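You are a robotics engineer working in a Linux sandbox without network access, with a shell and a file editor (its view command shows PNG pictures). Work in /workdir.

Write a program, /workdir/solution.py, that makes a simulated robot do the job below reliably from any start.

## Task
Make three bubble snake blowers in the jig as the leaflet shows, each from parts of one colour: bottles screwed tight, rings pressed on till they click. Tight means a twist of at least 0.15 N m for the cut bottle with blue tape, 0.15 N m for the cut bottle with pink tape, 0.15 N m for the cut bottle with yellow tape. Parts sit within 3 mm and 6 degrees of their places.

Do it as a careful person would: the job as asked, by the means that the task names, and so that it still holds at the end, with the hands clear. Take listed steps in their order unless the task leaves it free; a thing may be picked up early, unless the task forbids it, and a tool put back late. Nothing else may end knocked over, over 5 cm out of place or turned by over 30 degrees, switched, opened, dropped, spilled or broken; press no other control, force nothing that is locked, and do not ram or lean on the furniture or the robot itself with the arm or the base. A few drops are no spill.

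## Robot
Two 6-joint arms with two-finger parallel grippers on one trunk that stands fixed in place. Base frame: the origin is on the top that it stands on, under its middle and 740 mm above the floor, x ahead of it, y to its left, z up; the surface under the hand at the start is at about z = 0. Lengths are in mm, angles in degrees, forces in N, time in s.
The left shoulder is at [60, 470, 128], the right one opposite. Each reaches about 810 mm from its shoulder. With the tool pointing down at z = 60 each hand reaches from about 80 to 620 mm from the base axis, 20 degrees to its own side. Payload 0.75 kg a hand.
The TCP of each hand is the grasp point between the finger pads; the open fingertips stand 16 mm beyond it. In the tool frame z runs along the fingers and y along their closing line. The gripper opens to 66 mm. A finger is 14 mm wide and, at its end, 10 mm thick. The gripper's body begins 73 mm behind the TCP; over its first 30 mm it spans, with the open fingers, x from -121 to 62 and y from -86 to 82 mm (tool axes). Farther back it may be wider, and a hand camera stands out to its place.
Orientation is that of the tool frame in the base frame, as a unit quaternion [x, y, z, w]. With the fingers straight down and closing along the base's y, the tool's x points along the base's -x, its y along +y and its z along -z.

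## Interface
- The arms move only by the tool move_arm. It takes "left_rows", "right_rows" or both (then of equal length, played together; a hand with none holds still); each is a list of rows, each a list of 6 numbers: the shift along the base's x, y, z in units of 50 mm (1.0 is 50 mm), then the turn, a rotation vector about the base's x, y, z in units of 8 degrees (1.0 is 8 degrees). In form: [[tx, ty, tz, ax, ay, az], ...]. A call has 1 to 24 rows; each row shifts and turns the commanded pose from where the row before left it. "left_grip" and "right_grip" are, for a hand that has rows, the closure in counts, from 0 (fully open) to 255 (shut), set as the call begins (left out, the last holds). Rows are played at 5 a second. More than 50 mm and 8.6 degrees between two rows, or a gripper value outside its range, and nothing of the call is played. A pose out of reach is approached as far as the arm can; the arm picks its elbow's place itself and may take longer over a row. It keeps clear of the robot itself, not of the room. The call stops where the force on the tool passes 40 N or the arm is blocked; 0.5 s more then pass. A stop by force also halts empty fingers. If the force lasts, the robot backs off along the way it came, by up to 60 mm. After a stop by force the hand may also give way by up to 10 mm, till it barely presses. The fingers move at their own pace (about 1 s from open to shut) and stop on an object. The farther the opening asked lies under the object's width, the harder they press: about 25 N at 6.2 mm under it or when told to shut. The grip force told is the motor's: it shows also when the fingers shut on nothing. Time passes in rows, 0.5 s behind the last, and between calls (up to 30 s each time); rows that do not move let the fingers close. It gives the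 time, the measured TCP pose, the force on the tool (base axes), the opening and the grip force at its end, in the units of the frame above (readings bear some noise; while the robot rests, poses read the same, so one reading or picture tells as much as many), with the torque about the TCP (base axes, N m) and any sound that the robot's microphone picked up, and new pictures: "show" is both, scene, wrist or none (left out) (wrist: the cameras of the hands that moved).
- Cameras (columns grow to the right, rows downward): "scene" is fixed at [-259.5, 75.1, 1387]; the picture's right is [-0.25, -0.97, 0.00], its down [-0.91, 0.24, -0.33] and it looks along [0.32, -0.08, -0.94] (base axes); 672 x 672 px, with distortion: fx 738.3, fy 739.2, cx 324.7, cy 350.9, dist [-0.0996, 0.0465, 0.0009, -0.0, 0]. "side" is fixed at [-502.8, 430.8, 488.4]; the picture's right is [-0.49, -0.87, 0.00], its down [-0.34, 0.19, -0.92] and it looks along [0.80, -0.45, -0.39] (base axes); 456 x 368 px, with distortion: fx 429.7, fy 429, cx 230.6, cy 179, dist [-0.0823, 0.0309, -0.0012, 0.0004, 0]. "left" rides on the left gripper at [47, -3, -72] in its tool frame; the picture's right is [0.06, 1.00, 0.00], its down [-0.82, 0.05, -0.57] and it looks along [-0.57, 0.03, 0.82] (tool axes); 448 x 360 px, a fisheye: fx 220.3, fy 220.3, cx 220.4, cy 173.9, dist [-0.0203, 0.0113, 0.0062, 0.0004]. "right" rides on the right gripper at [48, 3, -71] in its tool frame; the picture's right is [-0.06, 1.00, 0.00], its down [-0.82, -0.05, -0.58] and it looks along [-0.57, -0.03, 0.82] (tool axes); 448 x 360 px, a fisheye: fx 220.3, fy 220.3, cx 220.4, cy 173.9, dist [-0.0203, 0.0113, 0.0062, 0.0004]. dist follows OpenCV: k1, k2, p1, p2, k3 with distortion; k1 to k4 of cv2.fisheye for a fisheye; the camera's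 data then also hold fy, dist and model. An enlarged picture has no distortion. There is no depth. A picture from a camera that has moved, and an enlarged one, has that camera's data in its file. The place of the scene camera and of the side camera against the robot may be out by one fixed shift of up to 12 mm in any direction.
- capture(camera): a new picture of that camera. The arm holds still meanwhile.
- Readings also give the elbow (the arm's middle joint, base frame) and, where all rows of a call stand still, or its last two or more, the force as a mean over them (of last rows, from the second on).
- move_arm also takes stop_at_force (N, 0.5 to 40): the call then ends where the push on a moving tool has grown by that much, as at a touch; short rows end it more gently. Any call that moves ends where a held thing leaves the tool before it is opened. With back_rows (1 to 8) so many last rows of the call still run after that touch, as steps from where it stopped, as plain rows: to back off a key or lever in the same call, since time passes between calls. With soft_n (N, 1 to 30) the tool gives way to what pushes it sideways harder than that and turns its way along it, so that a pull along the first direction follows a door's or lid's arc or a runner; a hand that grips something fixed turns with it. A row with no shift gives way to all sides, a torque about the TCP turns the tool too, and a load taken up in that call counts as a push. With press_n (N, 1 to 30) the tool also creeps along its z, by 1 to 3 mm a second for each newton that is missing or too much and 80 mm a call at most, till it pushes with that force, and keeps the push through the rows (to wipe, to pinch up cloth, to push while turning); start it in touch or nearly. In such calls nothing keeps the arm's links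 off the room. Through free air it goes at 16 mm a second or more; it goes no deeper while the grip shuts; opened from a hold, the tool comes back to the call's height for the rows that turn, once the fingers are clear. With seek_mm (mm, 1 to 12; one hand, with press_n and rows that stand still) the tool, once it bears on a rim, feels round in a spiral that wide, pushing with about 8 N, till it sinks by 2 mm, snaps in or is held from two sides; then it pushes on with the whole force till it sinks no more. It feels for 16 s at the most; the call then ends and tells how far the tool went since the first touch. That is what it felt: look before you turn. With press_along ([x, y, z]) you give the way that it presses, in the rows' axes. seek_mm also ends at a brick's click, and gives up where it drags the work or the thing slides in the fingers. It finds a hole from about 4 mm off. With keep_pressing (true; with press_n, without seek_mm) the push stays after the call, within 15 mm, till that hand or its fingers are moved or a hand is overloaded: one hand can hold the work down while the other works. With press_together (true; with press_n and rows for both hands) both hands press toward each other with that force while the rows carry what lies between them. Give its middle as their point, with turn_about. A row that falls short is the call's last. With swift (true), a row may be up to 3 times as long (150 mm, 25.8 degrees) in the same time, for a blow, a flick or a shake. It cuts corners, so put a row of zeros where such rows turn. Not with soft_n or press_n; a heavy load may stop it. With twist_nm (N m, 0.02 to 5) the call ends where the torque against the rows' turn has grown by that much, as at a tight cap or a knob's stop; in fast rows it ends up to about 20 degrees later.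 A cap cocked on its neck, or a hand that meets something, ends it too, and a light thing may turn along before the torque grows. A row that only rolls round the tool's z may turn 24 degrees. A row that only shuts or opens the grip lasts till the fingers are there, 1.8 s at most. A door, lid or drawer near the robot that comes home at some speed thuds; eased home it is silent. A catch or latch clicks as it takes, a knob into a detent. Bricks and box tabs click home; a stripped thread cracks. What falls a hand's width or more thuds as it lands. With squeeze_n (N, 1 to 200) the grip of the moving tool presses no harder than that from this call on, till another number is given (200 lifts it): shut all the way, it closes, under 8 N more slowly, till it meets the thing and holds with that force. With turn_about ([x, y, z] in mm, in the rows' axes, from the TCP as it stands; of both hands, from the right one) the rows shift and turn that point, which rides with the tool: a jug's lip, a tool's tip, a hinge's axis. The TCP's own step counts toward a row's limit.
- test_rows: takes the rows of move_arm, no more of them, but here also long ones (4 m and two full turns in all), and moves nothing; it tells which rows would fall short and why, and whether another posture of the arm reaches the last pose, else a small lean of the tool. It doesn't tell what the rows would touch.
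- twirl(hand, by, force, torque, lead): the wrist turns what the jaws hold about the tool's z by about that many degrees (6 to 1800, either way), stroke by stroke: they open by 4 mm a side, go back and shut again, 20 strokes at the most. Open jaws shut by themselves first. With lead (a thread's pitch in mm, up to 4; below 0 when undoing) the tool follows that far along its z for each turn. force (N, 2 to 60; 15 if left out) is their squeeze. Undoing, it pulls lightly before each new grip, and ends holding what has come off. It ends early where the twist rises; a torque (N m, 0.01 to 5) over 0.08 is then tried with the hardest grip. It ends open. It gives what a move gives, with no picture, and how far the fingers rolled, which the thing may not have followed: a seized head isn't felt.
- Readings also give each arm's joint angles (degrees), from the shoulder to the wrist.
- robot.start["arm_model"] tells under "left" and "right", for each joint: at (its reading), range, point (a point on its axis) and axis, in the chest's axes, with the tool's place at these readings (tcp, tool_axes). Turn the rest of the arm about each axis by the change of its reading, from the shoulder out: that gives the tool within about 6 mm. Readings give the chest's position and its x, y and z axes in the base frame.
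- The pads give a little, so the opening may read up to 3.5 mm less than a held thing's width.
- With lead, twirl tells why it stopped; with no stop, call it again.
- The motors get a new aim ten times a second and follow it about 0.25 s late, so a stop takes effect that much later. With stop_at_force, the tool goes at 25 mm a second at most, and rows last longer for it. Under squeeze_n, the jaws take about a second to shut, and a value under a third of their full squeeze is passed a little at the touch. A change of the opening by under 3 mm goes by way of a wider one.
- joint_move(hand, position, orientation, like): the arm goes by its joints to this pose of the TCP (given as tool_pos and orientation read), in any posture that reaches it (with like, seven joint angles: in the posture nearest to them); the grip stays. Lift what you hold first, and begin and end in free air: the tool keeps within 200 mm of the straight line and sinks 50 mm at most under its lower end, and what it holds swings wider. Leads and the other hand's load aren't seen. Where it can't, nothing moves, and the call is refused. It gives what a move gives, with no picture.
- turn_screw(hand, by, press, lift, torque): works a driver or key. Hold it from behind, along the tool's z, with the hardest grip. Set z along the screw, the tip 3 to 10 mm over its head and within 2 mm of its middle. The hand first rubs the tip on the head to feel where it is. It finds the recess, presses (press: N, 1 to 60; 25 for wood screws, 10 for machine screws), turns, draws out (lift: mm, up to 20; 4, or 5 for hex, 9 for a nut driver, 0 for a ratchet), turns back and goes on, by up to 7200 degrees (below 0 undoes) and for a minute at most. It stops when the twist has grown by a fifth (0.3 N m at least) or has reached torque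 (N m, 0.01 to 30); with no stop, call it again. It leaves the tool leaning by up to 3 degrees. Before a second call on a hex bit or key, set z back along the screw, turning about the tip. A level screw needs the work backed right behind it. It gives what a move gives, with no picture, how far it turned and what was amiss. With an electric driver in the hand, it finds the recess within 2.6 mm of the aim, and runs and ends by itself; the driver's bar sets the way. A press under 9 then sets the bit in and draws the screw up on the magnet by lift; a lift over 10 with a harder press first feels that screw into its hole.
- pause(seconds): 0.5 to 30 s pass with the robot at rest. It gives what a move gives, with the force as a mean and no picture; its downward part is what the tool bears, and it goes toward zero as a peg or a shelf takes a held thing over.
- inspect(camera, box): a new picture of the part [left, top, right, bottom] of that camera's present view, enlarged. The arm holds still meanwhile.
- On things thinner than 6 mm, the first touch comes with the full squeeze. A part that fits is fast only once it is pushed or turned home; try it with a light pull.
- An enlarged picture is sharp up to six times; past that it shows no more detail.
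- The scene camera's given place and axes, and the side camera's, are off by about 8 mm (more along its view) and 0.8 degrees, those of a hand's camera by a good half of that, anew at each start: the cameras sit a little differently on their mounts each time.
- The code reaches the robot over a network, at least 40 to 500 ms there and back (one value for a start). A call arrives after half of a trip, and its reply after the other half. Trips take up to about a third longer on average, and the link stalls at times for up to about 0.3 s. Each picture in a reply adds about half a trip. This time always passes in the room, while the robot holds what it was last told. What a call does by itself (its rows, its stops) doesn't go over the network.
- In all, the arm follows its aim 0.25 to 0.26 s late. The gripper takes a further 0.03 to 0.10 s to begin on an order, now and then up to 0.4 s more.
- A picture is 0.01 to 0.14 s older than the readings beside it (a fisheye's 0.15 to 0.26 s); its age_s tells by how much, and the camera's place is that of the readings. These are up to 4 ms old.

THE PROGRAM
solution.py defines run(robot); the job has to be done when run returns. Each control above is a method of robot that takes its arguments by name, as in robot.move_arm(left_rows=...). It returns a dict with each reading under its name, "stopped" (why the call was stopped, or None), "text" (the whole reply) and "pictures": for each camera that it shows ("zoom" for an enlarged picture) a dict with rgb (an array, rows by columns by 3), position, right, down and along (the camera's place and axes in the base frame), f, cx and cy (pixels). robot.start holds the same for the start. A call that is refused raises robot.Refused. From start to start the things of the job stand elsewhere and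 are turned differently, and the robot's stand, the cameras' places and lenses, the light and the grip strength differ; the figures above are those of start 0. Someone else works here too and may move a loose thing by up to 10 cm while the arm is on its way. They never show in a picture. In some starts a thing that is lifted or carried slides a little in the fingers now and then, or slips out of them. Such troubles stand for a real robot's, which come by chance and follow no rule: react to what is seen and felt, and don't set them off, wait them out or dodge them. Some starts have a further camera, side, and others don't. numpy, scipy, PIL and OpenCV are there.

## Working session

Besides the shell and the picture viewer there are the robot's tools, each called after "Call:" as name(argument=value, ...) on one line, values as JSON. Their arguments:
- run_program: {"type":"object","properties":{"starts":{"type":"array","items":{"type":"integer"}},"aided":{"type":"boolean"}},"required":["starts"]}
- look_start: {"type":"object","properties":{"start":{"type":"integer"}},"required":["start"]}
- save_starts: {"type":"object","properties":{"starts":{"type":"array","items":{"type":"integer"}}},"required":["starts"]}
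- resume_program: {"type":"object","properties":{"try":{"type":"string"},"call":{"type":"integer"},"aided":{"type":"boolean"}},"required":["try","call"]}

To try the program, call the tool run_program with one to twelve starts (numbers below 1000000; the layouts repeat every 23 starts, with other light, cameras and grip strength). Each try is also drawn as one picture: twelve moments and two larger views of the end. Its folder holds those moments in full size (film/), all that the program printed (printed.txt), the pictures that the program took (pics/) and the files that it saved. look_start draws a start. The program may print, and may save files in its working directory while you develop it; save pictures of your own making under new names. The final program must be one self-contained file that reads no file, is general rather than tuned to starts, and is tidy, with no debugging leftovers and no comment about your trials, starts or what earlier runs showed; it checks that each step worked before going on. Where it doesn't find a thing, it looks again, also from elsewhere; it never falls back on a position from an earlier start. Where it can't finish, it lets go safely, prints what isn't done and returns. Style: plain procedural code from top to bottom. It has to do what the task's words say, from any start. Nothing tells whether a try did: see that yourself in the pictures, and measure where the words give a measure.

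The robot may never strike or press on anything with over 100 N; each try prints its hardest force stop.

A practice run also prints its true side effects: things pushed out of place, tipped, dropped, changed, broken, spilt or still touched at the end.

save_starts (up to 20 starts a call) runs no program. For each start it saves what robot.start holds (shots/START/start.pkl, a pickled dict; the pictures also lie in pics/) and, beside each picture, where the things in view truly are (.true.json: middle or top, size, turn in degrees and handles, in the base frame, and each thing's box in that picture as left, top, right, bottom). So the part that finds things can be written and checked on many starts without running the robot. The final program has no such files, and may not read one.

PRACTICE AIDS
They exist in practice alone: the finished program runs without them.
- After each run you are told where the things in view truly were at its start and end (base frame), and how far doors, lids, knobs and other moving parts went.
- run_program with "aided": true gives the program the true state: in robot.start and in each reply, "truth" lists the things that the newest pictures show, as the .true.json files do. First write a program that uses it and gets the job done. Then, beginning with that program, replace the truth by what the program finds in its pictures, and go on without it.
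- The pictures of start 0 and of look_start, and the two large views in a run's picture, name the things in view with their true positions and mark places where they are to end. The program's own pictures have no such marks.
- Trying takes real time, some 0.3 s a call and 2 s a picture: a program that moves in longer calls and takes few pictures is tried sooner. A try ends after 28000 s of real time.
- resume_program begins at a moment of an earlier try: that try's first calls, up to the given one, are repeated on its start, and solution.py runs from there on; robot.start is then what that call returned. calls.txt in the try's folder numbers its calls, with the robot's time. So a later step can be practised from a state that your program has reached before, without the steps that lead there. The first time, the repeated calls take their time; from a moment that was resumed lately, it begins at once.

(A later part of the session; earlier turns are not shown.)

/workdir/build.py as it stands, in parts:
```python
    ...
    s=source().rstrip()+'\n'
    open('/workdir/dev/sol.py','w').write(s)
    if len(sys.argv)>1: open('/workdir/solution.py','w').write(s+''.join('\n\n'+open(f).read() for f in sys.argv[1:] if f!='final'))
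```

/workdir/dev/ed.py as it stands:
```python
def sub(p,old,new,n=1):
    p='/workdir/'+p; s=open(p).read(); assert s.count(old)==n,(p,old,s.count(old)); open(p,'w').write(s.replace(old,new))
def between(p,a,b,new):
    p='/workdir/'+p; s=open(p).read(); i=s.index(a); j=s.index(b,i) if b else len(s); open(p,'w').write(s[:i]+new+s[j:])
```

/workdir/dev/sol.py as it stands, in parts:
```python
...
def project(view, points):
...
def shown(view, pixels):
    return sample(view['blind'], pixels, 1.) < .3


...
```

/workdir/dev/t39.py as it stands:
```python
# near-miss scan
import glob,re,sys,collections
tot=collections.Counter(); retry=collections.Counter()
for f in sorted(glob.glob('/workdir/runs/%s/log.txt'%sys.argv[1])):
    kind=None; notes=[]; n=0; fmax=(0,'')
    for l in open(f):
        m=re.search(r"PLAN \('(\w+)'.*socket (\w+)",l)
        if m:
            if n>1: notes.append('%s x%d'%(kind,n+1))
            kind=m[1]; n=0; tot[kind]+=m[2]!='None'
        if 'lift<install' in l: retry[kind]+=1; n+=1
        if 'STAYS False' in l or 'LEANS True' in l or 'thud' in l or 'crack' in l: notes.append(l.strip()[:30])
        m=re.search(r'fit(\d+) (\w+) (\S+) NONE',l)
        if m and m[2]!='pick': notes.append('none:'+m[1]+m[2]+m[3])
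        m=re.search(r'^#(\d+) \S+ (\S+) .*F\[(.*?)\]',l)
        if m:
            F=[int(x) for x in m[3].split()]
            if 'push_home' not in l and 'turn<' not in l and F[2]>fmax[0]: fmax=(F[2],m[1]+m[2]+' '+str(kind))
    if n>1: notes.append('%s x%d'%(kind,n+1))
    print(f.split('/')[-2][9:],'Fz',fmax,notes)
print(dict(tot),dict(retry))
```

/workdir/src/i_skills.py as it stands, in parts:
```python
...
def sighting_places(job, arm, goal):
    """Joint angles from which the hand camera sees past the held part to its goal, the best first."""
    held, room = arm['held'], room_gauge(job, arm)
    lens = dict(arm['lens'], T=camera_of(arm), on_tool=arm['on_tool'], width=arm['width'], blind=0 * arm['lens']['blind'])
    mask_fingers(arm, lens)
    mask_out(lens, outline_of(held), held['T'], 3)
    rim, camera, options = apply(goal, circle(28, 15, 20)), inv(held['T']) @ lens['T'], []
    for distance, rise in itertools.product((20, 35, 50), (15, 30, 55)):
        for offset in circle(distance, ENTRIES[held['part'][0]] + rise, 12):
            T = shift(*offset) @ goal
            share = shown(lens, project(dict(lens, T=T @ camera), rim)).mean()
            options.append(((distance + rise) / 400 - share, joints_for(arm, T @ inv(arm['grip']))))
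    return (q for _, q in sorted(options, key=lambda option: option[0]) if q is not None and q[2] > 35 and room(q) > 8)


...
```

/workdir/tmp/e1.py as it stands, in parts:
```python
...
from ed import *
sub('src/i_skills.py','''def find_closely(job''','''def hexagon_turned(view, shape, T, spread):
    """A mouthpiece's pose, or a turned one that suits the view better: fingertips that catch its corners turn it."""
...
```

```bash
cd /workdir; cat > tmp/e2.py <<'E'
import sys; sys.path.insert(0,'/workdir/dev')
from ed import *
sub('src/i_skills.py','''            share = shown(lens, project(dict(lens, T=T @ camera), rim)).mean()
''','''            share = shown(lens, project(dict(lens, T=T @ camera), rim)).mean()
            if held['part'][0] == 'hood' and norm((T @ camera - goal)[:2, 3]) < 33:  # a bottle shows little along its axis
                share -= .2
''')
E
python3 tmp/e2.py; python3 build.py dev/harness.py; sed -n 920,940p runs/043_start401/log.txt | cut -c1-220; echo; sed -n 1030,1061p runs/043_start402/log.txt | cut -c1-220
```

```text
#620 1262s let_go<install  right_rows=1  | [305.3  -2.6 171.2] F[ 0 -2  3] Tq[-0.12, 0.04, 0.01] w58.1 g19  
#621 1264s set_fingers<let_go  right_rows=1 squeeze_n=200 right_grip=0  | [305.5  -2.3 171.1] F[2 5 2] Tq[-0.14, 0.02, 0.01] w65.9 g0  
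#622 1266s lift<let_go  right_rows=5  | [305.1  -3.9 204.1] F[-4 -9 -5] Tq[0.13, -0.12, 0.02] w65.9 g0  
CHECKPOINT call 622
    PLAN ('ring', 'blue') at [ 247.1 -452.8   -0.6] lean [0. 0.] yaw 0.2 cost 9.4 right tilt 30 socket blue -> [307.9 102.4 150.4] lean [-0.  -0.1] yaw -96.0 cpu 305
#623 1267s set_fingers<pick  right_rows=1 squeeze_n=200 right_grip=0  | [305.1  -3.7 204.5] F[-5 -8 -4] Tq[0.13, -0.16, -0.04] w65.9 g0  
#624 1272s travel<pick  right_rows=20  | [ 257.1 -450.8   68.5] F[ 8  0 -1] Tq[-0.08, 0.16, 0.03] w65.9 g0  
#625 1274s travel<pick  right_rows=3  | [ 255.5 -450.3   57.4] F[1 0 3] Tq[-0.06, 0.12, 0.05] w65.9 g0  
    travel miss [0.5 0.1 6.2]
#626 1275s zoom<find_closely  right_rows=1  | [ 255.1 -450.5   56.5] F[ 1 -1  3] Tq[-0.09, 0.05, 0.03] w65.9 g0  
#627 1275s zoom<find_closely inspect camera=right   
    fit0627 pick ring-blue ok n10 sup 0.33 match 0.76 moved [ 1.1  2.  -0.3] [ 0.1  0.1 -0. ] -> [ 248.1 -450.9   -0.9] lean [ 0.1 -0.1] yaw 0.2 
#628 1279s settle<pick  right_rows=2  | [ 254.  -448.2   43.1] F[0 0 3] Tq[-0.05, 0.17, 0.08] w65.9 g0  
    settle miss [-1.3  0.   3.7] [-0.1  0.3  0. ]
#629 1280s settle<pick  right_rows=3  | [ 254.6 -448.2   22. ] F[2 0 3] Tq[-0.02, 0.12, 0.08] w65.9 g0  
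#630 1281s settle<pick  right_rows=1  | [ 254.3 -448.    18.5] F[ 2  0 12] Tq[0.06, 0.19, -0.02] w65.8 g0  
#631 1282s settle<pick  right_rows=1  | [ 254.3 -448.    20.9] F[-1  1 -5] Tq[-0.02, -0.15, 0.02] w65.9 g0  
    settle miss [-1.1  0.3  5.5] [0.1 0.1 0.1]
#632 1284s lift<pick  right_rows=5  | [ 254.3 -447.3   56.1] F[ 0 -1 -5] Tq[-0.04, -0.16, 0.03] w65.9 g0  
PRINT the fingers did not get down round the blue ring
CHECKPOINT call 632

    fit0688 sight_seat hood-blue ok n2 sup 0.39 match 0.95 moved [-1.9  5.2  1.7] [-1.   0.2 -0.2] -> [301.1 109.1 141.8] lean [0.2 1.1] yaw 23.3 
#689 1377s travel<bring_over  right_rows=3  | [298.9 113.8 197.9] F[ 7 18  4] Tq[-0.16, 0.15, -0.02] w58.3 g18  
    travel miss [-4.2  3.9 -5.7]
#690 1378s measure_in_hand<bring_over  right_rows=1  | [298.9 113.2 198.7] F[ 6 17  4] Tq[-0.21, 0.11, -0.01] w58.3 g18  
#691 1379s zoom<find_closely  right_rows=1  | [298.9 113.1 198.9] F[ 6 17  4] Tq[-0.14, 0.13, 0.0] w58.3 g18  
#692 1379s zoom<find_closely inspect camera=right   
    fit0692 measure_in_hand ring-blue ok n22 sup 0.47 match 0.80 moved [-1.1  0.4  1.8] [-0.2  0.3 -0.4] -> [295.6 112.6 183.7] lean [0.5 0.6] yaw -136.4 
#693 1385s settle<hold_over  right_rows=2  | [303.4 108.2 188.1] F[ 6 16  2] Tq[-0.2, 0.02, -0.04] w58.3 g18  
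#694 1386s settle<hold_over  right_rows=1  | [304.5 107.7 187.9] F[-3 -7  0] Tq[-0.07, 0.08, 0.0] w58.3 g18  
#695 1387s settle<hold_over  right_rows=1  | [303.4 109.2 185.2] F[ -4 -11  -4] Tq[0.11, -0.08, -0.01] w58.3 g18  
#696 1388s settle<hold_over  right_rows=1  | [303.6 109.7 184.8] F[ -4 -11  -4] Tq[0.21, -0.07, -0.01] w58.3 g18  
    settle miss [-0.3  0.   0.7] [-0.   0.   0.1]
#697 1389s lower<push_home  right_rows=4  | [302.3 109.7 172.6] F[ 4 10  9] Tq[-0.21, 0.26, -0.05] w58.3 g17  
    lower to 6.0 got 4.6 off [-1.3 -0.1]
#698 1390s lower<push_home  right_rows=2  | [302.7 109.9 172.4] F[2 3 7] Tq[-0.02, 0.07, 0.02] w58.3 g17  
    lower to 0.0 got 4.3 off [-0.7  0.2]
#699 1392s lower<push_home  right_rows=3  | [303.  110.5 172.4] F[ 2  6 13] Tq[-0.27, 0.2, -0.01] w58.3 g18  
    lower to -4.0 got 4.3 off [-0.3  0.9]
#700 1393s lift<install  right_rows=4  | [303.6 110.4 202.8] F[ -5 -12  -5] Tq[0.17, -0.14, -0.01] w57.8 g18  
#701 1395s travel<sight_seat  right_rows=2  | [358.8  89.3 202.4] F[ -7 -12  -5] Tq[0.16, -0.13, 0.04] w57.9 g17  
    travel miss [ 4.2 -1.7  5.8]
#702 1396s zoom<find_closely  right_rows=1  | [358.3  89.8 202.7] F[ -5 -10  -3] Tq[0.09, -0.09, -0.02] w58.0 g17  
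#703 1396s zoom<find_closely inspect camera=right   
    fit0703 sight_seat hood-blue ok n2 sup 0.41 match 0.96 moved [-2.2  6.6  1.7] [-0.7  0.5  0.6] -> [300.8 110.4 141.8] lean [0.5 0.8] yaw 24.1 
#704 1398s travel<bring_over  right_rows=2  | [298.1 111.3 206.2] F[ 6 16  4] Tq[-0.12, 0.02, -0.02] w57.9 g17  
    travel miss [-5.3  1.3  3.7]
#705 1399s measure_in_hand<bring_over  right_rows=1  | [299.3 110.7 206.3] F[ 5 16  3] Tq[-0.17, -0.01, -0.05] w57.9 g17  
#706 1400s zoom<find_closely  right_rows=1  | [299.3 110.6 206.5] F[ 6 16  3] Tq[-0.14, 0.0, -0.05] w57.9 g18  
#707 1400s zoom<find_closely inspect camera=right   
    fit0707 measure_in_hand ring-blue ok n22 sup 0.45 match 0.75 moved [0.7 1.2 1. ] [ 8.9 -3.  -1.3] -> [296.8 111.3 191.7] lean [-3.2 -8.9] yaw -138.0 
PRINT the blue ring has shifted in the fingers
#708 1410s travel<bring_over  right_rows=12  | [151.6 134.8  71. ] F[-1  0  2] Tq[-0.18, 0.01, -0.03] w58.0 g17  
```

Call:
run_program(starts=[412,413,414,415,416,417,418,419,420,421,422,423], aided=false)

```text
start 412: the program ran to its end; ended at 1596 s after 762 calls; force stops 0; side effects: none; picture: runs/044_start412/film.png
truly, at the start (base frame, mm): blue mouthpiece middle [236.0, 19.0, 22.0], turned -15.0 degrees; one-way valve middle [360.0, -208.0, 13.0], turned 31.0 degrees; blue terry hood middle [202.0, -459.0, 11.0], turned -45.0 degrees; pink mouthpiece middle [150.0, 333.0, 22.0], turned -21.0 degrees; one-way valve middle [161.0, 179.0, 13.0], turned -119.0 degrees; pink terry hood middle [138.0, -614.0, 11.0], turned 67.0 degrees; yellow mouthpiece middle [178.0, -207.0, 22.0], turned 23.0 degrees; one-way valve middle [176.0, 115.0, 13.0], turned 98.0 degrees; yellow terry hood middle [349.0, -495.0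, 11.0], turned 36.0 degrees; cut bottle with blue tape middle [305.0, 435.0, 24.0], turned 18.0 degrees; blue clamp ring middle [548.0, -397.0, 7.0], turned -172.0 degrees; cut bottle with pink tape middle [497.0, 240.0, 58.0], turned 102.0 degrees; pink clamp ring middle [462.0, -251.0, 7.0], turned 171.0 degrees; cut bottle with yellow tape middle [443.0, 66.0, 58.0], turned 58.0 degrees; yellow clamp ring middle [339.0, -343.0, 7.0], turned -15.0 degrees; peg board middle [356.0, 204.0, 17.0], turned -72.0 degrees
truly, at the end (base frame, mm): blue mouthpiece middle [305.0, 5.0, 35.0], turned -32.0 degrees; one-way valve middle [305.0, -101.0, 56.0], turned 75.0 degrees; blue terry hood middle [305.0, 5.0, 152.0], turned -132.0 degrees; pink mouthpiece middle [305.0, -101.0, 35.0], turned -150.0 degrees; one-way valve middle [304.0, 6.0, 56.0], turned -111.0 degrees; pink terry hood middle [305.0, -100.0, 152.0], turned -135.0 degrees; yellow mouthpiece middle [305.0, -205.0, 35.0], turned 28.0 degrees; one-way valve middle [305.0, -206.0, 56.0], turned 42.0 degrees; yellow terry hood middle [305.0, -205.0, 152.0], turned 87.0 degrees; cut bottle with blue tape middle [305.0, 5.0, 103.0], turned 137.0 degrees; blue clamp ring middle [305.0, 5.0, 158.0], turned -113.0 degrees; cut bottle with pink tape middle [305.0, -101.0, 103.0], turned 86.0 degrees; pink clamp ring middle [305.0, -101.0, 158.0], turned -171.0 degrees; cut bottle with yellow tape middle [305.0, -205.0, 103.0], turned 6.0 degrees; yellow clamp ring middle [305.0, -205.0, 158.0], turned 2.0 degrees; peg board middle [356.0, 204.0, 17.0], turned -72.0 degrees
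430s the orange valve has shifted in the fingers
1596s All three blowers are assembled.

start 413: the program ran to its end; ended at 1198 s after 660 calls; force stops 0; side effects: none; picture: runs/044_start413/film.png
truly, at the start (base frame, mm): blue mouthpiece middle [535.0, 416.0, 22.0], turned 25.0 degrees; one-way valve middle [491.0, 199.0, 13.0], turned -174.0 degrees; blue terry hood middle [362.0, -327.0, 11.0], turned 63.0 degrees; pink mouthpiece middle [241.0, 402.0, 22.0], turned -153.0 degrees; one-way valve middle [135.0, 343.0, 13.0], turned -171.0 degrees; pink terry hood middle [449.0, -158.0, 11.0], turned -109.0 degrees; yellow mouthpiece middle [321.0, 625.0, 22.0], turned -38.0 degrees; one-way valve middle [596.0, 464.0, 13.0], turned 78.0 degrees; yellow terry hood middle [157.0, -52.0, 11.0], turned 164.0 degrees; cut bottle with blue tape middle [251.0, 305.0, 58.0], turned 46.0 degrees; blue clamp ring middle [255.0, -250.0, 7.0], turned 166.0 degrees; cut bottle with pink tape middle [189.0, 209.0, 58.0], turned 25.0 degrees; pink clamp ring middle [145.0, -308.0, 7.0], turned 166.0 degrees; cut bottle with yellow tape middle [299.0, 498.0, 58.0], turned -159.0 degrees; yellow clamp ring middle [415.0, 22.0, 7.0], turned 26.0 degrees; peg board middle [415.0, 390.0, 17.0], turned -90.0 degrees
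truly, at the end (base frame, mm): blue mouthpiece middle [305.0, 205.0, 35.0], turned -32.0 degrees; one-way valve middle [304.0, 100.0, 56.0], turned -83.0 degrees; blue terry hood middle [305.0, 205.0, 152.0], turned 151.0 degrees; pink mouthpiece middle [305.0, 100.0, 35.0], turned -151.0 degrees; one-way valve middle [304.0, -5.0, 56.0], turned -163.0 degrees; pink terry hood middle [305.0, 99.0, 152.0], turned -57.0 degrees; yellow mouthpiece middle [305.0, -5.0, 35.0], turned -152.0 degrees; one-way valve middle [304.0, 205.0, 56.0], turned 49.0 degrees; yellow terry hood middle [305.0, -5.0, 152.0], turned 132.0 degrees; cut bottle with blue tape middle [305.0, 205.0, 103.0], turned 151.0 degrees; blue clamp ring middle [305.0, 205.0, 158.0], turned -121.0 degrees; cut bottle with pink tape middle [305.0, 100.0, 103.0], turned 149.0 degrees; pink clamp ring middle [305.0, 100.0, 158.0], turned 10.0 degrees; cut bottle with yellow tape middle [305.0, -5.0, 103.0], turned -103.0 degrees; yellow clamp ring middle [305.0, -5.0, 158.0], turned 61.0 degrees; peg board middle [415.0, 390.0, 17.0], turned -90.0 degrees
662s the yellow bottle is not where it was
1198s All three blowers are assembled.

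start 414: the program ran to its end; ended at 1450 s after 686 calls; force stops 0; side effects: none; picture: runs/044_start414/film.png
truly, at the start (base frame, mm): blue mouthpiece middle [224.0, 190.0, 22.0], turned -105.0 degrees; one-way valve middle [369.0, -151.0, 13.0], turned 167.0 degrees; blue terry hood middle [492.0, -384.0, 11.0], turned -91.0 degrees; pink mouthpiece middle [267.0, 257.0, 22.0], turned -156.0 degrees; one-way valve middle [148.0, -60.0, 13.0], turned 31.0 degrees; pink terry hood middle [233.0, -104.0, 11.0], turned -154.0 degrees; yellow mouthpiece middle [92.0, 251.0, 22.0], turned -29.0 degrees; one-way valve middle [264.0, 114.0, 13.0], turned -115.0 degrees; yellow terry hood middle [269.0, -562.0, 11.0], turned 32.0 degrees; cut bottle with blue tape middle [488.0, 256.0, 58.0], turned 62.0 degrees; blue clamp ring middle [217.0, -196.0, 7.0], turned -90.0 degrees; cut bottle with pink tape middle [397.0, 62.0, 58.0], turned 50.0 degrees; pink clamp ring middle [184.0, -377.0, 7.0], turned 130.0 degrees; cut bottle with yellow tape middle [398.0, 143.0, 72.0], turned -126.0 degrees; yellow clamp ring middle [420.0, -247.0, 7.0], turned 65.0 degrees; peg board middle [384.0, 220.0, 17.0], turned -98.0 degrees
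truly, at the end (base frame, mm): blue mouthpiece middle [305.0, 5.0, 35.0], turned -152.0 degrees; one-way valve middle [305.0, -101.0, 56.0], turned -141.0 degrees; blue terry hood middle [305.0, 5.0, 152.0], turned -42.0 degrees; pink mouthpiece middle [305.0, -100.0, 35.0], turned -152.0 degrees; one-way valve middle [305.0, -205.0, 56.0], turned 11.0 degrees; pink terry hood middle [305.0, -101.0, 152.0], turned 42.0 degrees; yellow mouthpiece middle [305.0, -205.0, 35.0], turned -32.0 degrees; one-way valve middle [305.0, 6.0, 56.0], turned -104.0 degrees; yellow terry hood middle [306.0, -205.0, 152.0], turned 100.0 degrees; cut bottle with blue tape middle [305.0, 5.0, 103.0], turned 120.0 degrees; blue clamp ring middle [305.0, 5.0, 158.0], turned -72.0 degrees; cut bottle with pink tape middle [305.0, -100.0, 103.0], turned 144.0 degrees; pink clamp ring middle [305.0, -100.0, 158.0], turned -166.0 degrees; cut bottle with yellow tape middle [305.0, -205.0, 103.0], turned -80.0 degrees; yellow clamp ring middle [305.0, -205.0, 158.0], turned 74.0 degrees; peg board middle [384.0, 220.0, 17.0], turned -98.0 degrees
1382s the fingers did not get down round the pink ring
1450s All three blowers are assembled.

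start 415: the program ran to its end; ended at 1414 s after 722 calls; force stops 0; side effects: none; picture: runs/044_start415/film.png
truly, at the start (base frame, mm): blue mouthpiece middle [175.0, 54.0, 22.0], turned -105.0 degrees; one-way valve middle [254.0, 256.0, 13.0], turned 152.0 degrees; blue terry hood middle [154.0, -590.0, 11.0], turned -116.0 degrees; pink mouthpiece middle [580.0, 142.0, 22.0], turned -65.0 degrees; one-way valve middle [40.0, 110.0, 13.0], turned -29.0 degrees; pink terry hood middle [446.0, -18.0, 11.0], turned 158.0 degrees; yellow mouthpiece middle [225.0, -140.0, 22.0], turned 5.0 degrees; one-way valve middle [371.0, -5.0, 13.0], turned -8.0 degrees; yellow terry hood middle [147.0, -235.0, 11.0], turned 60.0 degrees; cut bottle with blue tape middle [390.0, -295.0, 30.0], turned 103.0 degrees; blue clamp ring middle [442.0, -455.0, 7.0], turned -112.0 degrees; cut bottle with pink tape middle [451.0, 361.0, 58.0], turned -32.0 degrees; pink clamp ring middle [428.0, -336.0, 7.0], turned -100.0 degrees; cut bottle with yellow tape middle [259.0, 333.0, 58.0], turned 0.0 degrees; yellow clamp ring middle [397.0, -207.0, 7.0], turned 3.0 degrees; leaflet middle [622.0, -144.0, 133.0], turned -83.0 degrees
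truly, at the end (base frame, mm): blue mouthpiece middle [305.0, 5.0, 35.0], turned -92.0 degrees; one-way valve middle [304.0, -100.0, 56.0], turned 44.0 degrees; blue terry hood middle [305.0, 5.0, 152.0], turned 174.0 degrees; pink mouthpiece middle [305.0, -100.0, 35.0], turned -91.0 degrees; one-way valve middle [304.0, 6.0, 56.0], turned -20.0 degrees; pink terry hood middle [305.0, -101.0, 152.0], turned 172.0 degrees; yellow mouthpiece middle [305.0, -205.0, 35.0], turned 29.0 degrees; one-way valve middle [304.0, -206.0, 56.0], turned 35.0 degrees; yellow terry hood middle [305.0, -205.0, 152.0], turned 49.0 degrees; cut bottle with blue tape middle [305.0, 5.0, 103.0], turned 29.0 degrees; blue clamp ring middle [305.0, 5.0, 158.0], turned -14.0 degrees; cut bottle with pink tape middle [305.0, -100.0, 103.0], turned 10.0 degrees; pink clamp ring middle [305.0, -100.0, 158.0], turned -60.0 degrees; cut bottle with yellow tape middle [305.0, -205.0, 103.0], turned 53.0 degrees; yellow clamp ring middle [305.0, -205.0, 158.0], turned 10.0 degrees; peg board middle [415.0, 190.0, 17.0], turned -90.0 degrees
1220s the fingers did not get down round the blue hood
1414s All three blowers are assembled.

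start 416: the program ran to its end; ended at 1318 s after 677 calls; force stops 0; side effects: none; picture: runs/044_start416/film.png
truly, at the start (base frame, mm): blue mouthpiece middle [142.0, 155.0, 22.0], turned 162.0 degrees; one-way valve middle [342.0, 324.0, 13.0], turned 67.0 degrees; blue terry hood middle [211.0, -27.0, 11.0], turned 4.0 degrees; pink mouthpiece middle [166.0, 233.0, 22.0], turned -68.0 degrees; one-way valve middle [206.0, 528.0, 13.0], turned -51.0 degrees; pink terry hood middle [440.0, -137.0, 11.0], turned 89.0 degrees; yellow mouthpiece middle [233.0, 152.0, 22.0], turned 77.0 degrees; one-way valve middle [262.0, 525.0, 13.0], turned -147.0 degrees; yellow terry hood middle [218.0, -198.0, 11.0], turned -137.0 degrees; cut bottle with blue tape middle [364.0, -33.0, 58.0], turned 57.0 degrees; blue clamp ring middle [434.0, -246.0, 7.0], turned 123.0 degrees; cut bottle with pink tape middle [362.0, 118.0, 58.0], turned -162.0 degrees; pink clamp ring middle [274.0, -294.0, 7.0], turned -149.0 degrees; cut bottle with yellow tape middle [233.0, 316.0, 58.0], turned -56.0 degrees; yellow clamp ring middle [216.0, -444.0, 7.0], turned 150.0 degrees; leaflet middle [606.0, 195.0, 133.0], turned -87.0 degrees
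truly, at the end (base frame, mm): blue mouthpiece middle [305.0, 205.0, 35.0], turned 148.0 degrees; one-way valve middle [305.0, -4.0, 56.0], turned 56.0 degrees; blue terry hood middle [306.0, 205.0, 152.0], turned 77.0 degrees; pink mouthpiece middle [305.0, 100.0, 35.0], turned 29.0 degrees; one-way valve middle [306.0, 100.0, 56.0], turned 162.0 degrees; pink terry hood middle [305.0, 100.0, 152.0], turned 94.0 degrees; yellow mouthpiece middle [305.0, -5.0, 35.0], turned 87.0 degrees; one-way valve middle [305.0, 204.0, 56.0], turned 145.0 degrees; yellow terry hood middle [305.0, -5.0, 152.0], turned -139.0 degrees; cut bottle with blue tape middle [305.0, 205.0, 103.0], turned 112.0 degrees; blue clamp ring middle [305.0, 205.0, 158.0], turned -164.0 degrees; cut bottle with pink tape middle [305.0, 100.0, 103.0], turned -108.0 degrees; pink clamp ring middle [305.0, 100.0, 158.0], turned 130.0 degrees; cut bottle with yellow tape middle [305.0, -5.0, 103.0], turned 46.0 degrees; yellow clamp ring middle [305.0, -5.0, 158.0], turned -11.0 degrees; peg board middle [415.0, 390.0, 17.0], turned -90.0 degrees
1318s All three blowers are assembled.

start 417: the program ran to its end; ended at 1544 s after 743 calls; force stops 0; side effects: none; picture: runs/044_start417/film.png
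truly, at the start (base frame, mm): blue mouthpiece middle [272.0, 294.0, 22.0], turned -103.0 degrees; one-way valve middle [93.0, 315.0, 13.0], turned 2.0 degrees; blue terry hood middle [281.0, -516.0, 11.0], turned 43.0 degrees; pink mouthpiece middle [166.0, 385.0, 22.0], turned 178.0 degrees; one-way valve middle [215.0, 132.0, 13.0], turned -113.0 degrees; pink terry hood middle [159.0, 19.0, 11.0], turned 54.0 degrees; yellow mouthpiece middle [155.0, 217.0, 22.0], turned -26.0 degrees; one-way valve middle [380.0, -6.0, 13.0], turned -43.0 degrees; yellow terry hood middle [188.0, -226.0, 11.0], turned 47.0 degrees; cut bottle with blue tape middle [156.0, 160.0, 24.0], turned -66.0 degrees; blue clamp ring middle [426.0, -188.0, 7.0], turned 141.0 degrees; cut bottle with pink tape middle [344.0, 366.0, 58.0], turned -65.0 degrees; pink clamp ring middle [326.0, -406.0, 7.0], turned 138.0 degrees; cut bottle with yellow tape middle [305.0, 250.0, 24.0], turned 94.0 degrees; yellow clamp ring middle [140.0, -83.0, 7.0], turned -37.0 degrees; peg board middle [426.0, 241.0, 17.0], turned -91.0 degrees
truly, at the end (base frame, mm): blue mouthpiece middle [305.0, 55.0, 35.0], turned 88.0 degrees; one-way valve middle [304.0, 55.0, 56.0], turned 65.0 degrees; blue terry hood middle [305.0, 55.0, 152.0], turned -152.0 degrees; pink mouthpiece middle [305.0, -50.0, 35.0], turned 148.0 degrees; one-way valve middle [304.0, -156.0, 56.0], turned -149.0 degrees; pink terry hood middle [305.0, -50.0, 152.0], turned 46.0 degrees; yellow mouthpiece middle [305.0, -155.0, 35.0], turned 28.0 degrees; one-way valve middle [305.0, -51.0, 56.0], turned -17.0 degrees; yellow terry hood middle [305.0, -155.0, 152.0], turned 17.0 degrees; cut bottle with blue tape middle [305.0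, 55.0, 103.0], turned -38.0 degrees; blue clamp ring middle [305.0, 55.0, 158.0], turned 141.0 degrees; cut bottle with pink tape middle [305.0, -50.0, 103.0], turned -33.0 degrees; pink clamp ring middle [305.0, -50.0, 158.0], turned -169.0 degrees; cut bottle with yellow tape middle [305.0, -155.0, 103.0], turned -6.0 degrees; yellow clamp ring middle [305.0, -155.0, 158.0], turned -58.0 degrees; peg board middle [426.0, 241.0, 17.0], turned -91.0 degrees
405s the orange valve is not where it was
1544s All three blowers are assembled.

start 418: the program ran to its end; ended at 1216 s after 658 calls; force stops 0; side effects: none; picture: runs/044_start418/film.png
truly, at the start (base frame, mm): blue mouthpiece middle [167.0, -47.0, 22.0], turned 74.0 degrees; one-way valve middle [41.0, 181.0, 13.0], turned -116.0 degrees; blue terry hood middle [207.0, -151.0, 11.0], turned 175.0 degrees; pink mouthpiece middle [116.0, 91.0, 22.0], turned -57.0 degrees; one-way valve middle [215.0, 515.0, 13.0], turned -65.0 degrees; pink terry hood middle [417.0, -133.0, 11.0], turned 105.0 degrees; yellow mouthpiece middle [356.0, 159.0, 20.0], turned -169.0 degrees; one-way valve middle [222.0, 222.0, 13.0], turned 46.0 degrees; yellow terry hood middle [250.0, -507.0, 11.0], turned 159.0 degrees; cut bottle with blue tape middle [246.0, 10.0, 58.0], turned -150.0 degrees; blue clamp ring middle [435.0, 10.0, 7.0], turned 107.0 degrees; cut bottle with pink tape middle [199.0, 385.0, 58.0], turned -116.0 degrees; pink clamp ring middle [249.0, -389.0, 7.0], turned -15.0 degrees; cut bottle with yellow tape middle [391.0, 89.0, 58.0], turned 86.0 degrees; yellow clamp ring middle [114.0, -153.0, 7.0], turned 38.0 degrees; peg board middle [415.0, 290.0, 17.0], turned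 -90.0 degrees
truly, at the end (base frame, mm): blue mouthpiece middle [305.0, 105.0, 35.0], turned 28.0 degrees; one-way valve middle [304.0, 1.0, 56.0], turned -25.0 degrees; blue terry hood middle [305.0, 105.0, 152.0], turned 161.0 degrees; pink mouthpiece middle [305.0, 0.0, 35.0], turned -153.0 degrees; one-way valve middle [306.0, -104.0, 56.0], turned 61.0 degrees; pink terry hood middle [305.0, 0.0, 152.0], turned 62.0 degrees; yellow mouthpiece middle [305.0, -105.0, 35.0], turned 148.0 degrees; one-way valve middle [305.0, 106.0, 56.0], turned 52.0 degrees; yellow terry hood middle [305.0, -105.0, 152.0], turned -125.0 degrees; cut bottle with blue tape middle [305.0, 105.0, 103.0], turned -31.0 degrees; blue clamp ring middle [305.0, 105.0, 158.0], turned 90.0 degrees; cut bottle with pink tape middle [305.0, 0.0, 103.0], turned -33.0 degrees; pink clamp ring middle [305.0, 0.0, 158.0], turned 107.0 degrees; cut bottle with yellow tape middle [305.0, -105.0, 103.0], turned 141.0 degrees; yellow clamp ring middle [305.0, -105.0, 158.0], turned 23.0 degrees; peg board middle [415.0, 290.0, 17.0], turned -90.0 degrees
1216s All three blowers are assembled.

start 419: the program ran to its end; ended at 1519 s after 809 calls; force stops 0; side effects: none; picture: runs/044_start419/film.png
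truly, at the start (base frame, mm): blue mouthpiece middle [240.0, -24.0, 22.0], turned 1.0 degrees; one-way valve middle [244.0, 80.0, 13.0], turned 120.0 degrees; blue terry hood middle [331.0, -416.0, 11.0], turned 147.0 degrees; pink mouthpiece middle [86.0, -11.0, 22.0], turned -153.0 degrees; one-way valve middle [555.0, 301.0, 13.0], turned -36.0 degrees; pink terry hood middle [102.0, -599.0, 11.0], turned -106.0 degrees; yellow mouthpiece middle [223.0, 146.0, 22.0], turned -10.0 degrees; one-way valve middle [79.0, 102.0, 13.0], turned 9.0 degrees; yellow terry hood middle [216.0, -227.0, 11.0], turned 27.0 degrees; cut bottle with blue tape middle [366.0, -194.0, 58.0], turned 36.0 degrees; blue clamp ring middle [438.0, -311.0, 7.0], turned -38.0 degrees; cut bottle with pink tape middle [200.0, 288.0, 58.0], turned 96.0 degrees; pink clamp ring middle [439.0, -485.0, 7.0], turned -95.0 degrees; cut bottle with yellow tape middle [348.0, 261.0, 72.0], turned 110.0 degrees; yellow clamp ring middle [116.0, -183.0, 7.0], turned -158.0 degrees; peg board middle [323.0, 259.0, 17.0], turned -98.0 degrees
truly, at the end (base frame, mm): blue mouthpiece middle [305.0, 5.0, 35.0], turned 28.0 degrees; one-way valve middle [305.0, -205.0, 56.0], turned 67.0 degrees; blue terry hood middle [305.0, 5.0, 152.0], turned -167.0 degrees; pink mouthpiece middle [305.0, -100.0, 35.0], turned -91.0 degrees; one-way valve middle [304.0, 4.0, 56.0], turned -85.0 degrees; pink terry hood middle [304.0, -101.0, 152.0], turned 32.0 degrees; yellow mouthpiece middle [305.0, -205.0, 35.0], turned -92.0 degrees; one-way valve middle [304.0, -101.0, 56.0], turned -14.0 degrees; yellow terry hood middle [305.0, -206.0, 152.0], turned -81.0 degrees; cut bottle with blue tape middle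 [305.0, 5.0, 103.0], turned 177.0 degrees; blue clamp ring middle [305.0, 5.0, 158.0], turned 5.0 degrees; cut bottle with pink tape middle [305.0, -100.0, 103.0], turned 174.0 degrees; pink clamp ring middle [305.0, -100.0, 158.0], turned -11.0 degrees; cut bottle with yellow tape middle [305.0, -205.0, 103.0], turned 164.0 degrees; yellow clamp ring middle [305.0, -205.0, 158.0], turned 170.0 degrees; peg board middle [323.0, 259.0, 17.0], turned -98.0 degrees
1176s the place for the pink ring is not to be seen
1519s All three blowers are assembled.

start 420: the program ran to its end; ended at 1692 s after 930 calls; force stops 0; side effects: none; picture: runs/044_start420/film.png
truly, at the start (base frame, mm): blue mouthpiece middle [185.0, 12.0, 22.0], turned -97.0 degrees; one-way valve middle [229.0, 370.0, 13.0], turned -30.0 degrees; blue terry hood middle [83.0, -334.0, 11.0], turned 70.0 degrees; pink mouthpiece middle [206.0, 204.0, 22.0], turned -166.0 degrees; one-way valve middle [177.0, 265.0, 13.0], turned 30.0 degrees; pink terry hood middle [152.0, -120.0, 11.0], turned 11.0 degrees; yellow mouthpiece middle [551.0, 238.0, 22.0], turned -97.0 degrees; one-way valve middle [81.0, 7.0, 13.0], turned 84.0 degrees; yellow terry hood middle [250.0, -536.0, 11.0], turned 150.0 degrees; cut bottle with blue tape middle [414.0, 50.0, 58.0], turned 134.0 degrees; blue clamp ring middle [464.0, -91.0, 7.0], turned -179.0 degrees; cut bottle with pink tape middle [329.0, -92.0, 70.0], turned 143.0 degrees; pink clamp ring middle [433.0, -386.0, 7.0], turned 127.0 degrees; cut bottle with yellow tape middle [132.0, 184.0, 58.0], turned 129.0 degrees; yellow clamp ring middle [392.0, -276.0, 7.0], turned -154.0 degrees; peg board middle [415.0, 240.0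, 17.0], turned -90.0 degrees
truly, at the end (base frame, mm): blue mouthpiece middle [305.0, 55.0, 35.0], turned -91.0 degrees; one-way valve middle [304.0, 55.0, 56.0], turned -46.0 degrees; blue terry hood middle [305.0, 56.0, 152.0], turned -154.0 degrees; pink mouthpiece middle [305.0, -50.0, 35.0], turned -152.0 degrees; one-way valve middle [306.0, -51.0, 56.0], turned 47.0 degrees; pink terry hood middle [305.0, -50.0, 152.0], turned -11.0 degrees; yellow mouthpiece middle [305.0, -155.0, 35.0], turned -30.0 degrees; one-way valve middle [305.0, -156.0, 56.0], turned -12.0 degrees; yellow terry hood middle [305.0, -155.0, 152.0], turned -33.0 degrees; cut bottle with blue tape middle [305.0, 55.0, 103.0], turned 21.0 degrees; blue clamp ring middle [305.0, 55.0, 158.0], turned -132.0 degrees; cut bottle with pink tape middle [305.0, -50.0, 103.0], turned -156.0 degrees; pink clamp ring middle [305.0, -50.0, 158.0], turned 165.0 degrees; cut bottle with yellow tape middle [305.0, -155.0, 103.0], turned 170.0 degrees; yellow clamp ring middle [305.0, -155.0, 158.0], turned -178.0 degrees; peg board middle [415.0, 240.0, 17.0], turned -90.0 degrees
1004s the yellow hood does not sit right
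1095s no way to fit a hood
1420s the place for the blue ring is not to be seen
1692s All three blowers are assembled.

start 421: the program ran to its end; ended at 1444 s after 705 calls; force stops 0; side effects: none; picture: runs/044_start421/film.png
truly, at the start (base frame, mm): blue mouthpiece middle [266.0, 396.0, 22.0], turned 70.0 degrees; one-way valve middle [459.0, 100.0, 13.0], turned 37.0 degrees; blue terry hood middle [194.0, -229.0, 11.0], turned -145.0 degrees; pink mouthpiece middle [228.0, 110.0, 22.0], turned -131.0 degrees; one-way valve middle [596.0, 333.0, 13.0], turned -157.0 degrees; pink terry hood middle [191.0, -58.0, 11.0], turned 13.0 degrees; yellow mouthpiece middle [386.0, 25.0, 22.0], turned -156.0 degrees; one-way valve middle [110.0, 109.0, 13.0], turned 100.0 degrees; yellow terry hood middle [189.0, -365.0, 11.0], turned -3.0 degrees; cut bottle with blue tape middle [447.0, -139.0, 58.0], turned -2.0 degrees; blue clamp ring middle [339.0, -294.0, 7.0], turned -132.0 degrees; cut bottle with pink tape middle [194.0, 272.0, 58.0], turned 57.0 degrees; pink clamp ring middle [395.0, -423.0, 7.0], turned 75.0 degrees; cut bottle with yellow tape middle [265.0, 286.0, 24.0], turned -163.0 degrees; yellow clamp ring middle [451.0, -244.0, 7.0], turned 170.0 degrees; leaflet middle [648.0, -106.0, 133.0], turned -91.0 degrees
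truly, at the end (base frame, mm): blue mouthpiece middle [305.0, 105.0, 35.0], turned 87.0 degrees; one-way valve middle [305.0, 1.0, 56.0], turned 155.0 degrees; blue terry hood middle [305.0, 105.0, 152.0], turned 36.0 degrees; pink mouthpiece middle [305.0, 0.0, 35.0], turned -92.0 degrees; one-way valve middle [304.0, -105.0, 56.0], turned 150.0 degrees; pink terry hood middle [305.0, 0.0, 152.0], turned 31.0 degrees; yellow mouthpiece middle [305.0, -105.0, 35.0], turned 148.0 degrees; one-way valve middle [304.0, 106.0, 56.0], turned 90.0 degrees; yellow terry hood middle [305.0, -105.0, 152.0], turned 50.0 degrees; cut bottle with blue tape middle [305.0, 105.0, 103.0], turned 157.0 degrees; blue clamp ring middle [305.0, 105.0, 158.0], turned 96.0 degrees; cut bottle with pink tape middle [305.0, 0.0, 103.0], turned 179.0 degrees; pink clamp ring middle [305.0, 0.0, 158.0], turned 136.0 degrees; cut bottle with yellow tape middle [305.0, -105.0, 103.0], turned 103.0 degrees; yellow clamp ring middle [305.0, -105.0, 158.0], turned -174.0 degrees; peg board middle [415.0, 290.0, 17.0], turned -90.0 degrees
244s the orange valve is not where it was
375s the orange valve does not sit right
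1444s All three blowers are assembled.

start 422: the program ran to its end; ended at 1406 s after 715 calls; force stops 0; side effects: none; picture: runs/044_start422/film.png
truly, at the start (base frame, mm): blue mouthpiece middle [200.0, 318.0, 22.0], turned 74.0 degrees; one-way valve middle [528.0, 73.0, 13.0], turned -130.0 degrees; blue terry hood middle [95.0, -73.0, 11.0], turned 82.0 degrees; pink mouthpiece middle [332.0, 198.0, 22.0], turned 28.0 degrees; one-way valve middle [334.0, 318.0, 13.0], turned -3.0 degrees; pink terry hood middle [206.0, 34.0, 11.0], turned 161.0 degrees; yellow mouthpiece middle [343.0, 404.0, 22.0], turned -70.0 degrees; one-way valve middle [272.0, 117.0, 13.0], turned -138.0 degrees; yellow terry hood middle [188.0, -380.0, 11.0], turned 18.0 degrees; cut bottle with blue tape middle [134.0, 127.0, 58.0], turned -18.0 degrees; blue clamp ring middle [227.0, -199.0, 7.0], turned 69.0 degrees; cut bottle with pink tape middle [224.0, 233.0, 58.0], turned 34.0 degrees; pink clamp ring middle [360.0, -568.0, 7.0], turned -72.0 degrees; cut bottle with yellow tape middle [362.0, 103.0, 58.0], turned 30.0 degrees; yellow clamp ring middle [380.0, -154.0, 7.0], turned 3.0 degrees; peg board middle [414.0, 196.0, 17.0], turned -91.0 degrees
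truly, at the end (base frame, mm): blue mouthpiece middle [305.0, 5.0, 35.0], turned 89.0 degrees; one-way valve middle [304.0, -206.0, 56.0], turned -126.0 degrees; blue terry hood middle [305.0, 5.0, 152.0], turned 58.0 degrees; pink mouthpiece middle [305.0, -100.0, 35.0], turned 88.0 degrees; one-way valve middle [304.0, 6.0, 56.0], turned -37.0 degrees; pink terry hood middle [305.0, -99.0, 152.0], turned 95.0 degrees; yellow mouthpiece middle [305.0, -205.0, 35.0], turned 148.0 degrees; one-way valve middle [305.0, -101.0, 56.0], turned -150.0 degrees; yellow terry hood middle [304.0, -205.0, 152.0], turned 25.0 degrees; cut bottle with blue tape middle [305.0, 5.0, 103.0], turned 94.0 degrees; blue clamp ring middle [305.0, 5.0, 158.0], turned 51.0 degrees; cut bottle with pink tape middle [305.0, -100.0, 103.0], turned 115.0 degrees; pink clamp ring middle [305.0, -100.0, 158.0], turned 1.0 degrees; cut bottle with yellow tape middle [305.0, -205.0, 103.0], turned 87.0 degrees; yellow clamp ring middle [305.0, -205.0, 158.0], turned 49.0 degrees; peg board middle [414.0, 196.0, 17.0], turned -91.0 degrees
1320s the fingers did not close on the blue ring
1406s All three blowers are assembled.

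start 423: the program ran to its end; ended at 1325 s after 741 calls; force stops 0; side effects: none; picture: runs/044_start423/film.png
truly, at the start (base frame, mm): blue mouthpiece middle [176.0, -41.0, 22.0], turned 162.0 degrees; one-way valve middle [363.0, -167.0, 13.0], turned 175.0 degrees; blue terry hood middle [107.0, -292.0, 11.0], turned 130.0 degrees; pink mouthpiece middle [92.0, 16.0, 22.0], turned 19.0 degrees; one-way valve middle [583.0, 151.0, 13.0], turned 65.0 degrees; pink terry hood middle [221.0, -157.0, 11.0], turned 93.0 degrees; yellow mouthpiece middle [196.0, 293.0, 22.0], turned 179.0 degrees; one-way valve middle [249.0, 110.0, 13.0], turned 106.0 degrees; yellow terry hood middle [450.0, -251.0, 11.0], turned 81.0 degrees; cut bottle with blue tape middle [461.0, -6.0, 58.0], turned -7.0 degrees; blue clamp ring middle [191.0, -447.0, 7.0], turned -101.0 degrees; cut bottle with pink tape middle [366.0, -39.0, 58.0], turned 147.0 degrees; pink clamp ring middle [327.0, -370.0, 7.0], turned -112.0 degrees; cut bottle with yellow tape middle [518.0, 122.0, 24.0], turned -85.0 degrees; yellow clamp ring middle [127.0, -200.0, 7.0], turned 103.0 degrees; peg board middle [391.0, 184.0, 17.0], turned -82.0 degrees
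truly, at the end (base frame, mm): blue mouthpiece middle [305.0, 5.0, 35.0], turned 148.0 degrees; one-way valve middle [305.0, -206.0, 56.0], turned -142.0 degrees; blue terry hood middle [305.0, 5.0, 152.0], turned -108.0 degrees; pink mouthpiece middle [305.0, -100.0, 35.0], turned -91.0 degrees; one-way valve middle [305.0, -101.0, 56.0], turned 101.0 degrees; pink terry hood middle [305.0, -101.0, 152.0], turned -9.0 degrees; yellow mouthpiece middle [305.0, -205.0, 35.0], turned 147.0 degrees; one-way valve middle [304.0, 6.0, 56.0], turned 113.0 degrees; yellow terry hood middle [305.0, -205.0, 152.0], turned 70.0 degrees; cut bottle with blue tape middle [305.0, 5.0, 103.0], turned 175.0 degrees; blue clamp ring middle [305.0, 5.0, 158.0], turned 76.0 degrees; cut bottle with pink tape middle [305.0, -100.0, 103.0], turned -69.0 degrees; pink clamp ring middle [305.0, -100.0, 158.0], turned -75.0 degrees; cut bottle with yellow tape middle [305.0, -205.0, 103.0], turned 56.0 degrees; yellow clamp ring middle [305.0, -205.0, 158.0], turned 65.0 degrees; peg board middle [391.0, 184.0, 17.0], turned -82.0 degrees
1325s All three blowers are assembled.
```

```bash
cd /workdir; python3 dev/t39.py '044_*'; n=$(grep -n "place for the pink ring" runs/044_start419/log.txt | cut -d: -f1); sed -n "$((n-48)),$((n+2))p" runs/044_start419/log.txt | grep -v -E "zoom<|travel miss" | cut -c1-210
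```

```text
412 Fz (10, '733let_go<install ring') ['valve x3']
413 Fz (16, '570settle<pick ring') []
414 Fz (9, '162let_go<install valve') []
415 Fz (10, '614settle<pick hood') []
416 Fz (12, '600lower<set_down ring') []
417 Fz (11, '712settle<pick ring') []
418 Fz (16, '109lower<set_down mouthpiece') []
419 Fz (20, '637lower<set_down ring') ['#608 1154s settle<hold_over  r', 'none:0620sight_seathood-pink', 'none:0623sight_seathood-pink', 'none:0626sight_seathood-pink', 'ring x4']
420 Fz (14, '598settle<pick hood') ['#511 1003s travel<stays_at  ri', 'none:0513stays_athood-yellow', 'STAYS False yellow hood', 'ring x3', 'none:0758sight_seathood-blue', 'none:0762sight_seathood-blue', 'none:0766sight_seathood-blue', 'none:0840sight_seatbottle-blue', 'hood x4']
421 Fz (12, '350lower<set_down bottle') ['LEANS True']
422 Fz (11, '600let_go<install ring') ['ring x3']
423 Fz (20, '710settle<pick ring') []
{'mouthpiece': 36, 'valve': 40, 'bottle': 36, 'hood': 43, 'ring': 40} {'valve': 2, 'bottle': 1, 'mouthpiece': 2, 'ring': 9, 'hood': 3}
#598 1139s settle<hold_over  right_rows=1  | [ 307.3 -104.5  182.8] F[-4 -4 -2] Tq[0.06, -0.11, -0.04] w58.2 g19  
    settle miss [-0.5 -0.  -2.1] [ 0.1 -0.2 -0. ]
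#599 1140s lower<push_home  right_rows=3  | [ 308.4 -105.6  177.7] F[2 3 9] Tq[-0.11, -0.04, 0.01] w58.2 g20  
    lower to 6.0 got 8.7 off [ 0.5 -1.2]
#600 1142s lift<install  right_rows=4  | [ 307.9 -105.5  202.5] F[-6 -8 -4] Tq[0.11, -0.15, -0.03] w58.1 g19  
#601 1143s travel<sight_seat  right_rows=2  | [ 303.2 -119.   217.5] F[ 6 10  3] Tq[0.16, -0.11, -0.04] w58.1 g19  
    fit0603 sight_seat hood-pink ok n10 sup 0.03 match 0.83 moved [ 3.  -0.8  1.5] [ 0.2 -0.1  0.2] -> [310.7 -98.2 141.4] lean [-0.  -0.2] yaw 76.4 
#604 1147s travel<bring_over  right_rows=2  | [ 310.9 -104.2  206.9] F[-6 -8 -3] Tq[-0.16, 0.19, 0.02] w58.1 g19  
#605 1148s measure_in_hand<bring_over  right_rows=1  | [ 311.2 -103.4  206.9] F[-6 -8 -4] Tq[-0.03, 0.13, 0.01] w58.1 g19  
    fit0607 measure_in_hand ring-pink ok n22 sup 0.44 match 0.52 moved [0.5 0.6 0.5] [ 4.5 -3.2  0.1] -> [311.2 -99.  190.3] lean [-3.4 -4.9] yaw 56.2 
#608 1154s settle<hold_over  right_rows=3  | [314.4 -99.8 190.1] F[ -7 -10  -4] Tq[0.17, -0.1, 0.02] w58.1 g19  {'heard': 'thud'}
#609 1155s settle<hold_over  right_rows=1  | [ 312.6 -100.6  186.1] F[1 2 3] Tq[-0.2, 0.09, 0.05] w58.1 g19  
    settle miss [-0.1 -0.6  0.7] [-0.2  0.1  0. ]
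#610 1157s lower<push_home  right_rows=4  | [ 312.3 -100.4  174.8] F[2 3 4] Tq[-0.19, 0.07, -0.03] w58.1 g19  
    lower to 6.0 got 5.4 off [-0.4 -0.5]
#611 1158s lower<push_home  right_rows=2  | [ 312.4 -100.6  167.2] F[4 4 5] Tq[-0.13, 0.22, -0.01] w58.1 g19  
    lower to 0.0 got -2.2 off [-0.3 -0.7]
#612 1159s lower<push_home  right_rows=1  | [ 312.2 -100.6  165.9] F[ 5  7 12] Tq[-0.24, 0.18, 0.05] w57.9 g19  
    lower to -4.0 got -3.5 off [-0.4 -0.6]
#613 1160s lower<push_home  right_rows=2  | [ 312.6 -100.1  165.7] F[ 5  5 16] Tq[-0.24, 0.16, 0.01] w57.9 g18  
    lower to -9.0 got -3.7 off [ 0.1 -0. ]
#614 1161s lower<push_home  right_rows=5  | [312.8 -99.6 164.3] F[ 3  5 20] Tq[-0.28, 0.01, 0.05] w57.9 g18  
    lower to -16.0 got -5.1 off [0.4 0.7]
#615 1164s lower<push_home  right_rows=7  | [312.5 -99.8 161.9] F[ 2  3 22] Tq[-0.13, 0.17, 0.0] w58.1 g19  
    lower to -23.0 got -7.5 off [0.3 0.6]
#616 1165s lift<install  right_rows=6  | [313.  -99.5 205.2] F[ -8 -10  -6] Tq[0.12, -0.19, -0.07] w57.9 g19  
#617 1168s travel<sight_seat  right_rows=6  | [331.9 -77.5 213.2] F[ -8 -11  -6] Tq[-0.04, -0.01, -0.01] w57.9 g19  
#618 1169s travel<sight_seat  right_rows=2  | [335.  -75.9 203.8] F[-6 -6 -2] Tq[-0.01, -0.09, -0.02] w57.9 g19  
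    fit0620 sight_seat hood-pink NONE n10 sup 0.02 match 0.06 moved [ 0.4  1.4 -1.8] [-0.  0.  0.] -> [308.1 -96.  138.2] lean [ 0. -0.] yaw 76.2 
#621 1172s travel<sight_seat  right_rows=2  | [324.9 -85.9 219.5] F[10 14  4] Tq[0.12, -0.14, -0.01] w57.9 g18  
    fit0623 sight_seat hood-pink NONE n10 sup 0.03 match 0.14 moved [-2.   7.6  0.2] [ 0.2  0.  -0. ] -> [305.8 -89.8 140.2] lean [ 0.  -0.2] yaw 76.2 
#624 1175s travel<sight_seat  right_rows=2  | [325.9 -96.6 202.3] F[ 9 13  4] Tq[-0.09, 0.12, -0.03] w57.9 g18  
    fit0626 sight_seat hood-pink NONE n10 sup 0.04 match 0.12 moved [5.5 4.3 0.4] [0. 0. 0.] -> [313.2 -93.1 140.3] lean [ 0. -0.] yaw 76.2 
PRINT the place for the pink ring is not to be seen
#627 1182s travel<bring_over  right_rows=14  | [153.2  -4.7  66.8] F[1 1 2] Tq[-0.18, -0.06, 0.04] w57.9 g18  
#628 1183s travel<bring_over  right_rows=3  | [152.2  -4.4  50.4] F[ -2 -11  -1] Tq[0.21, -0.04, 0.01] w57.9 g18  
```

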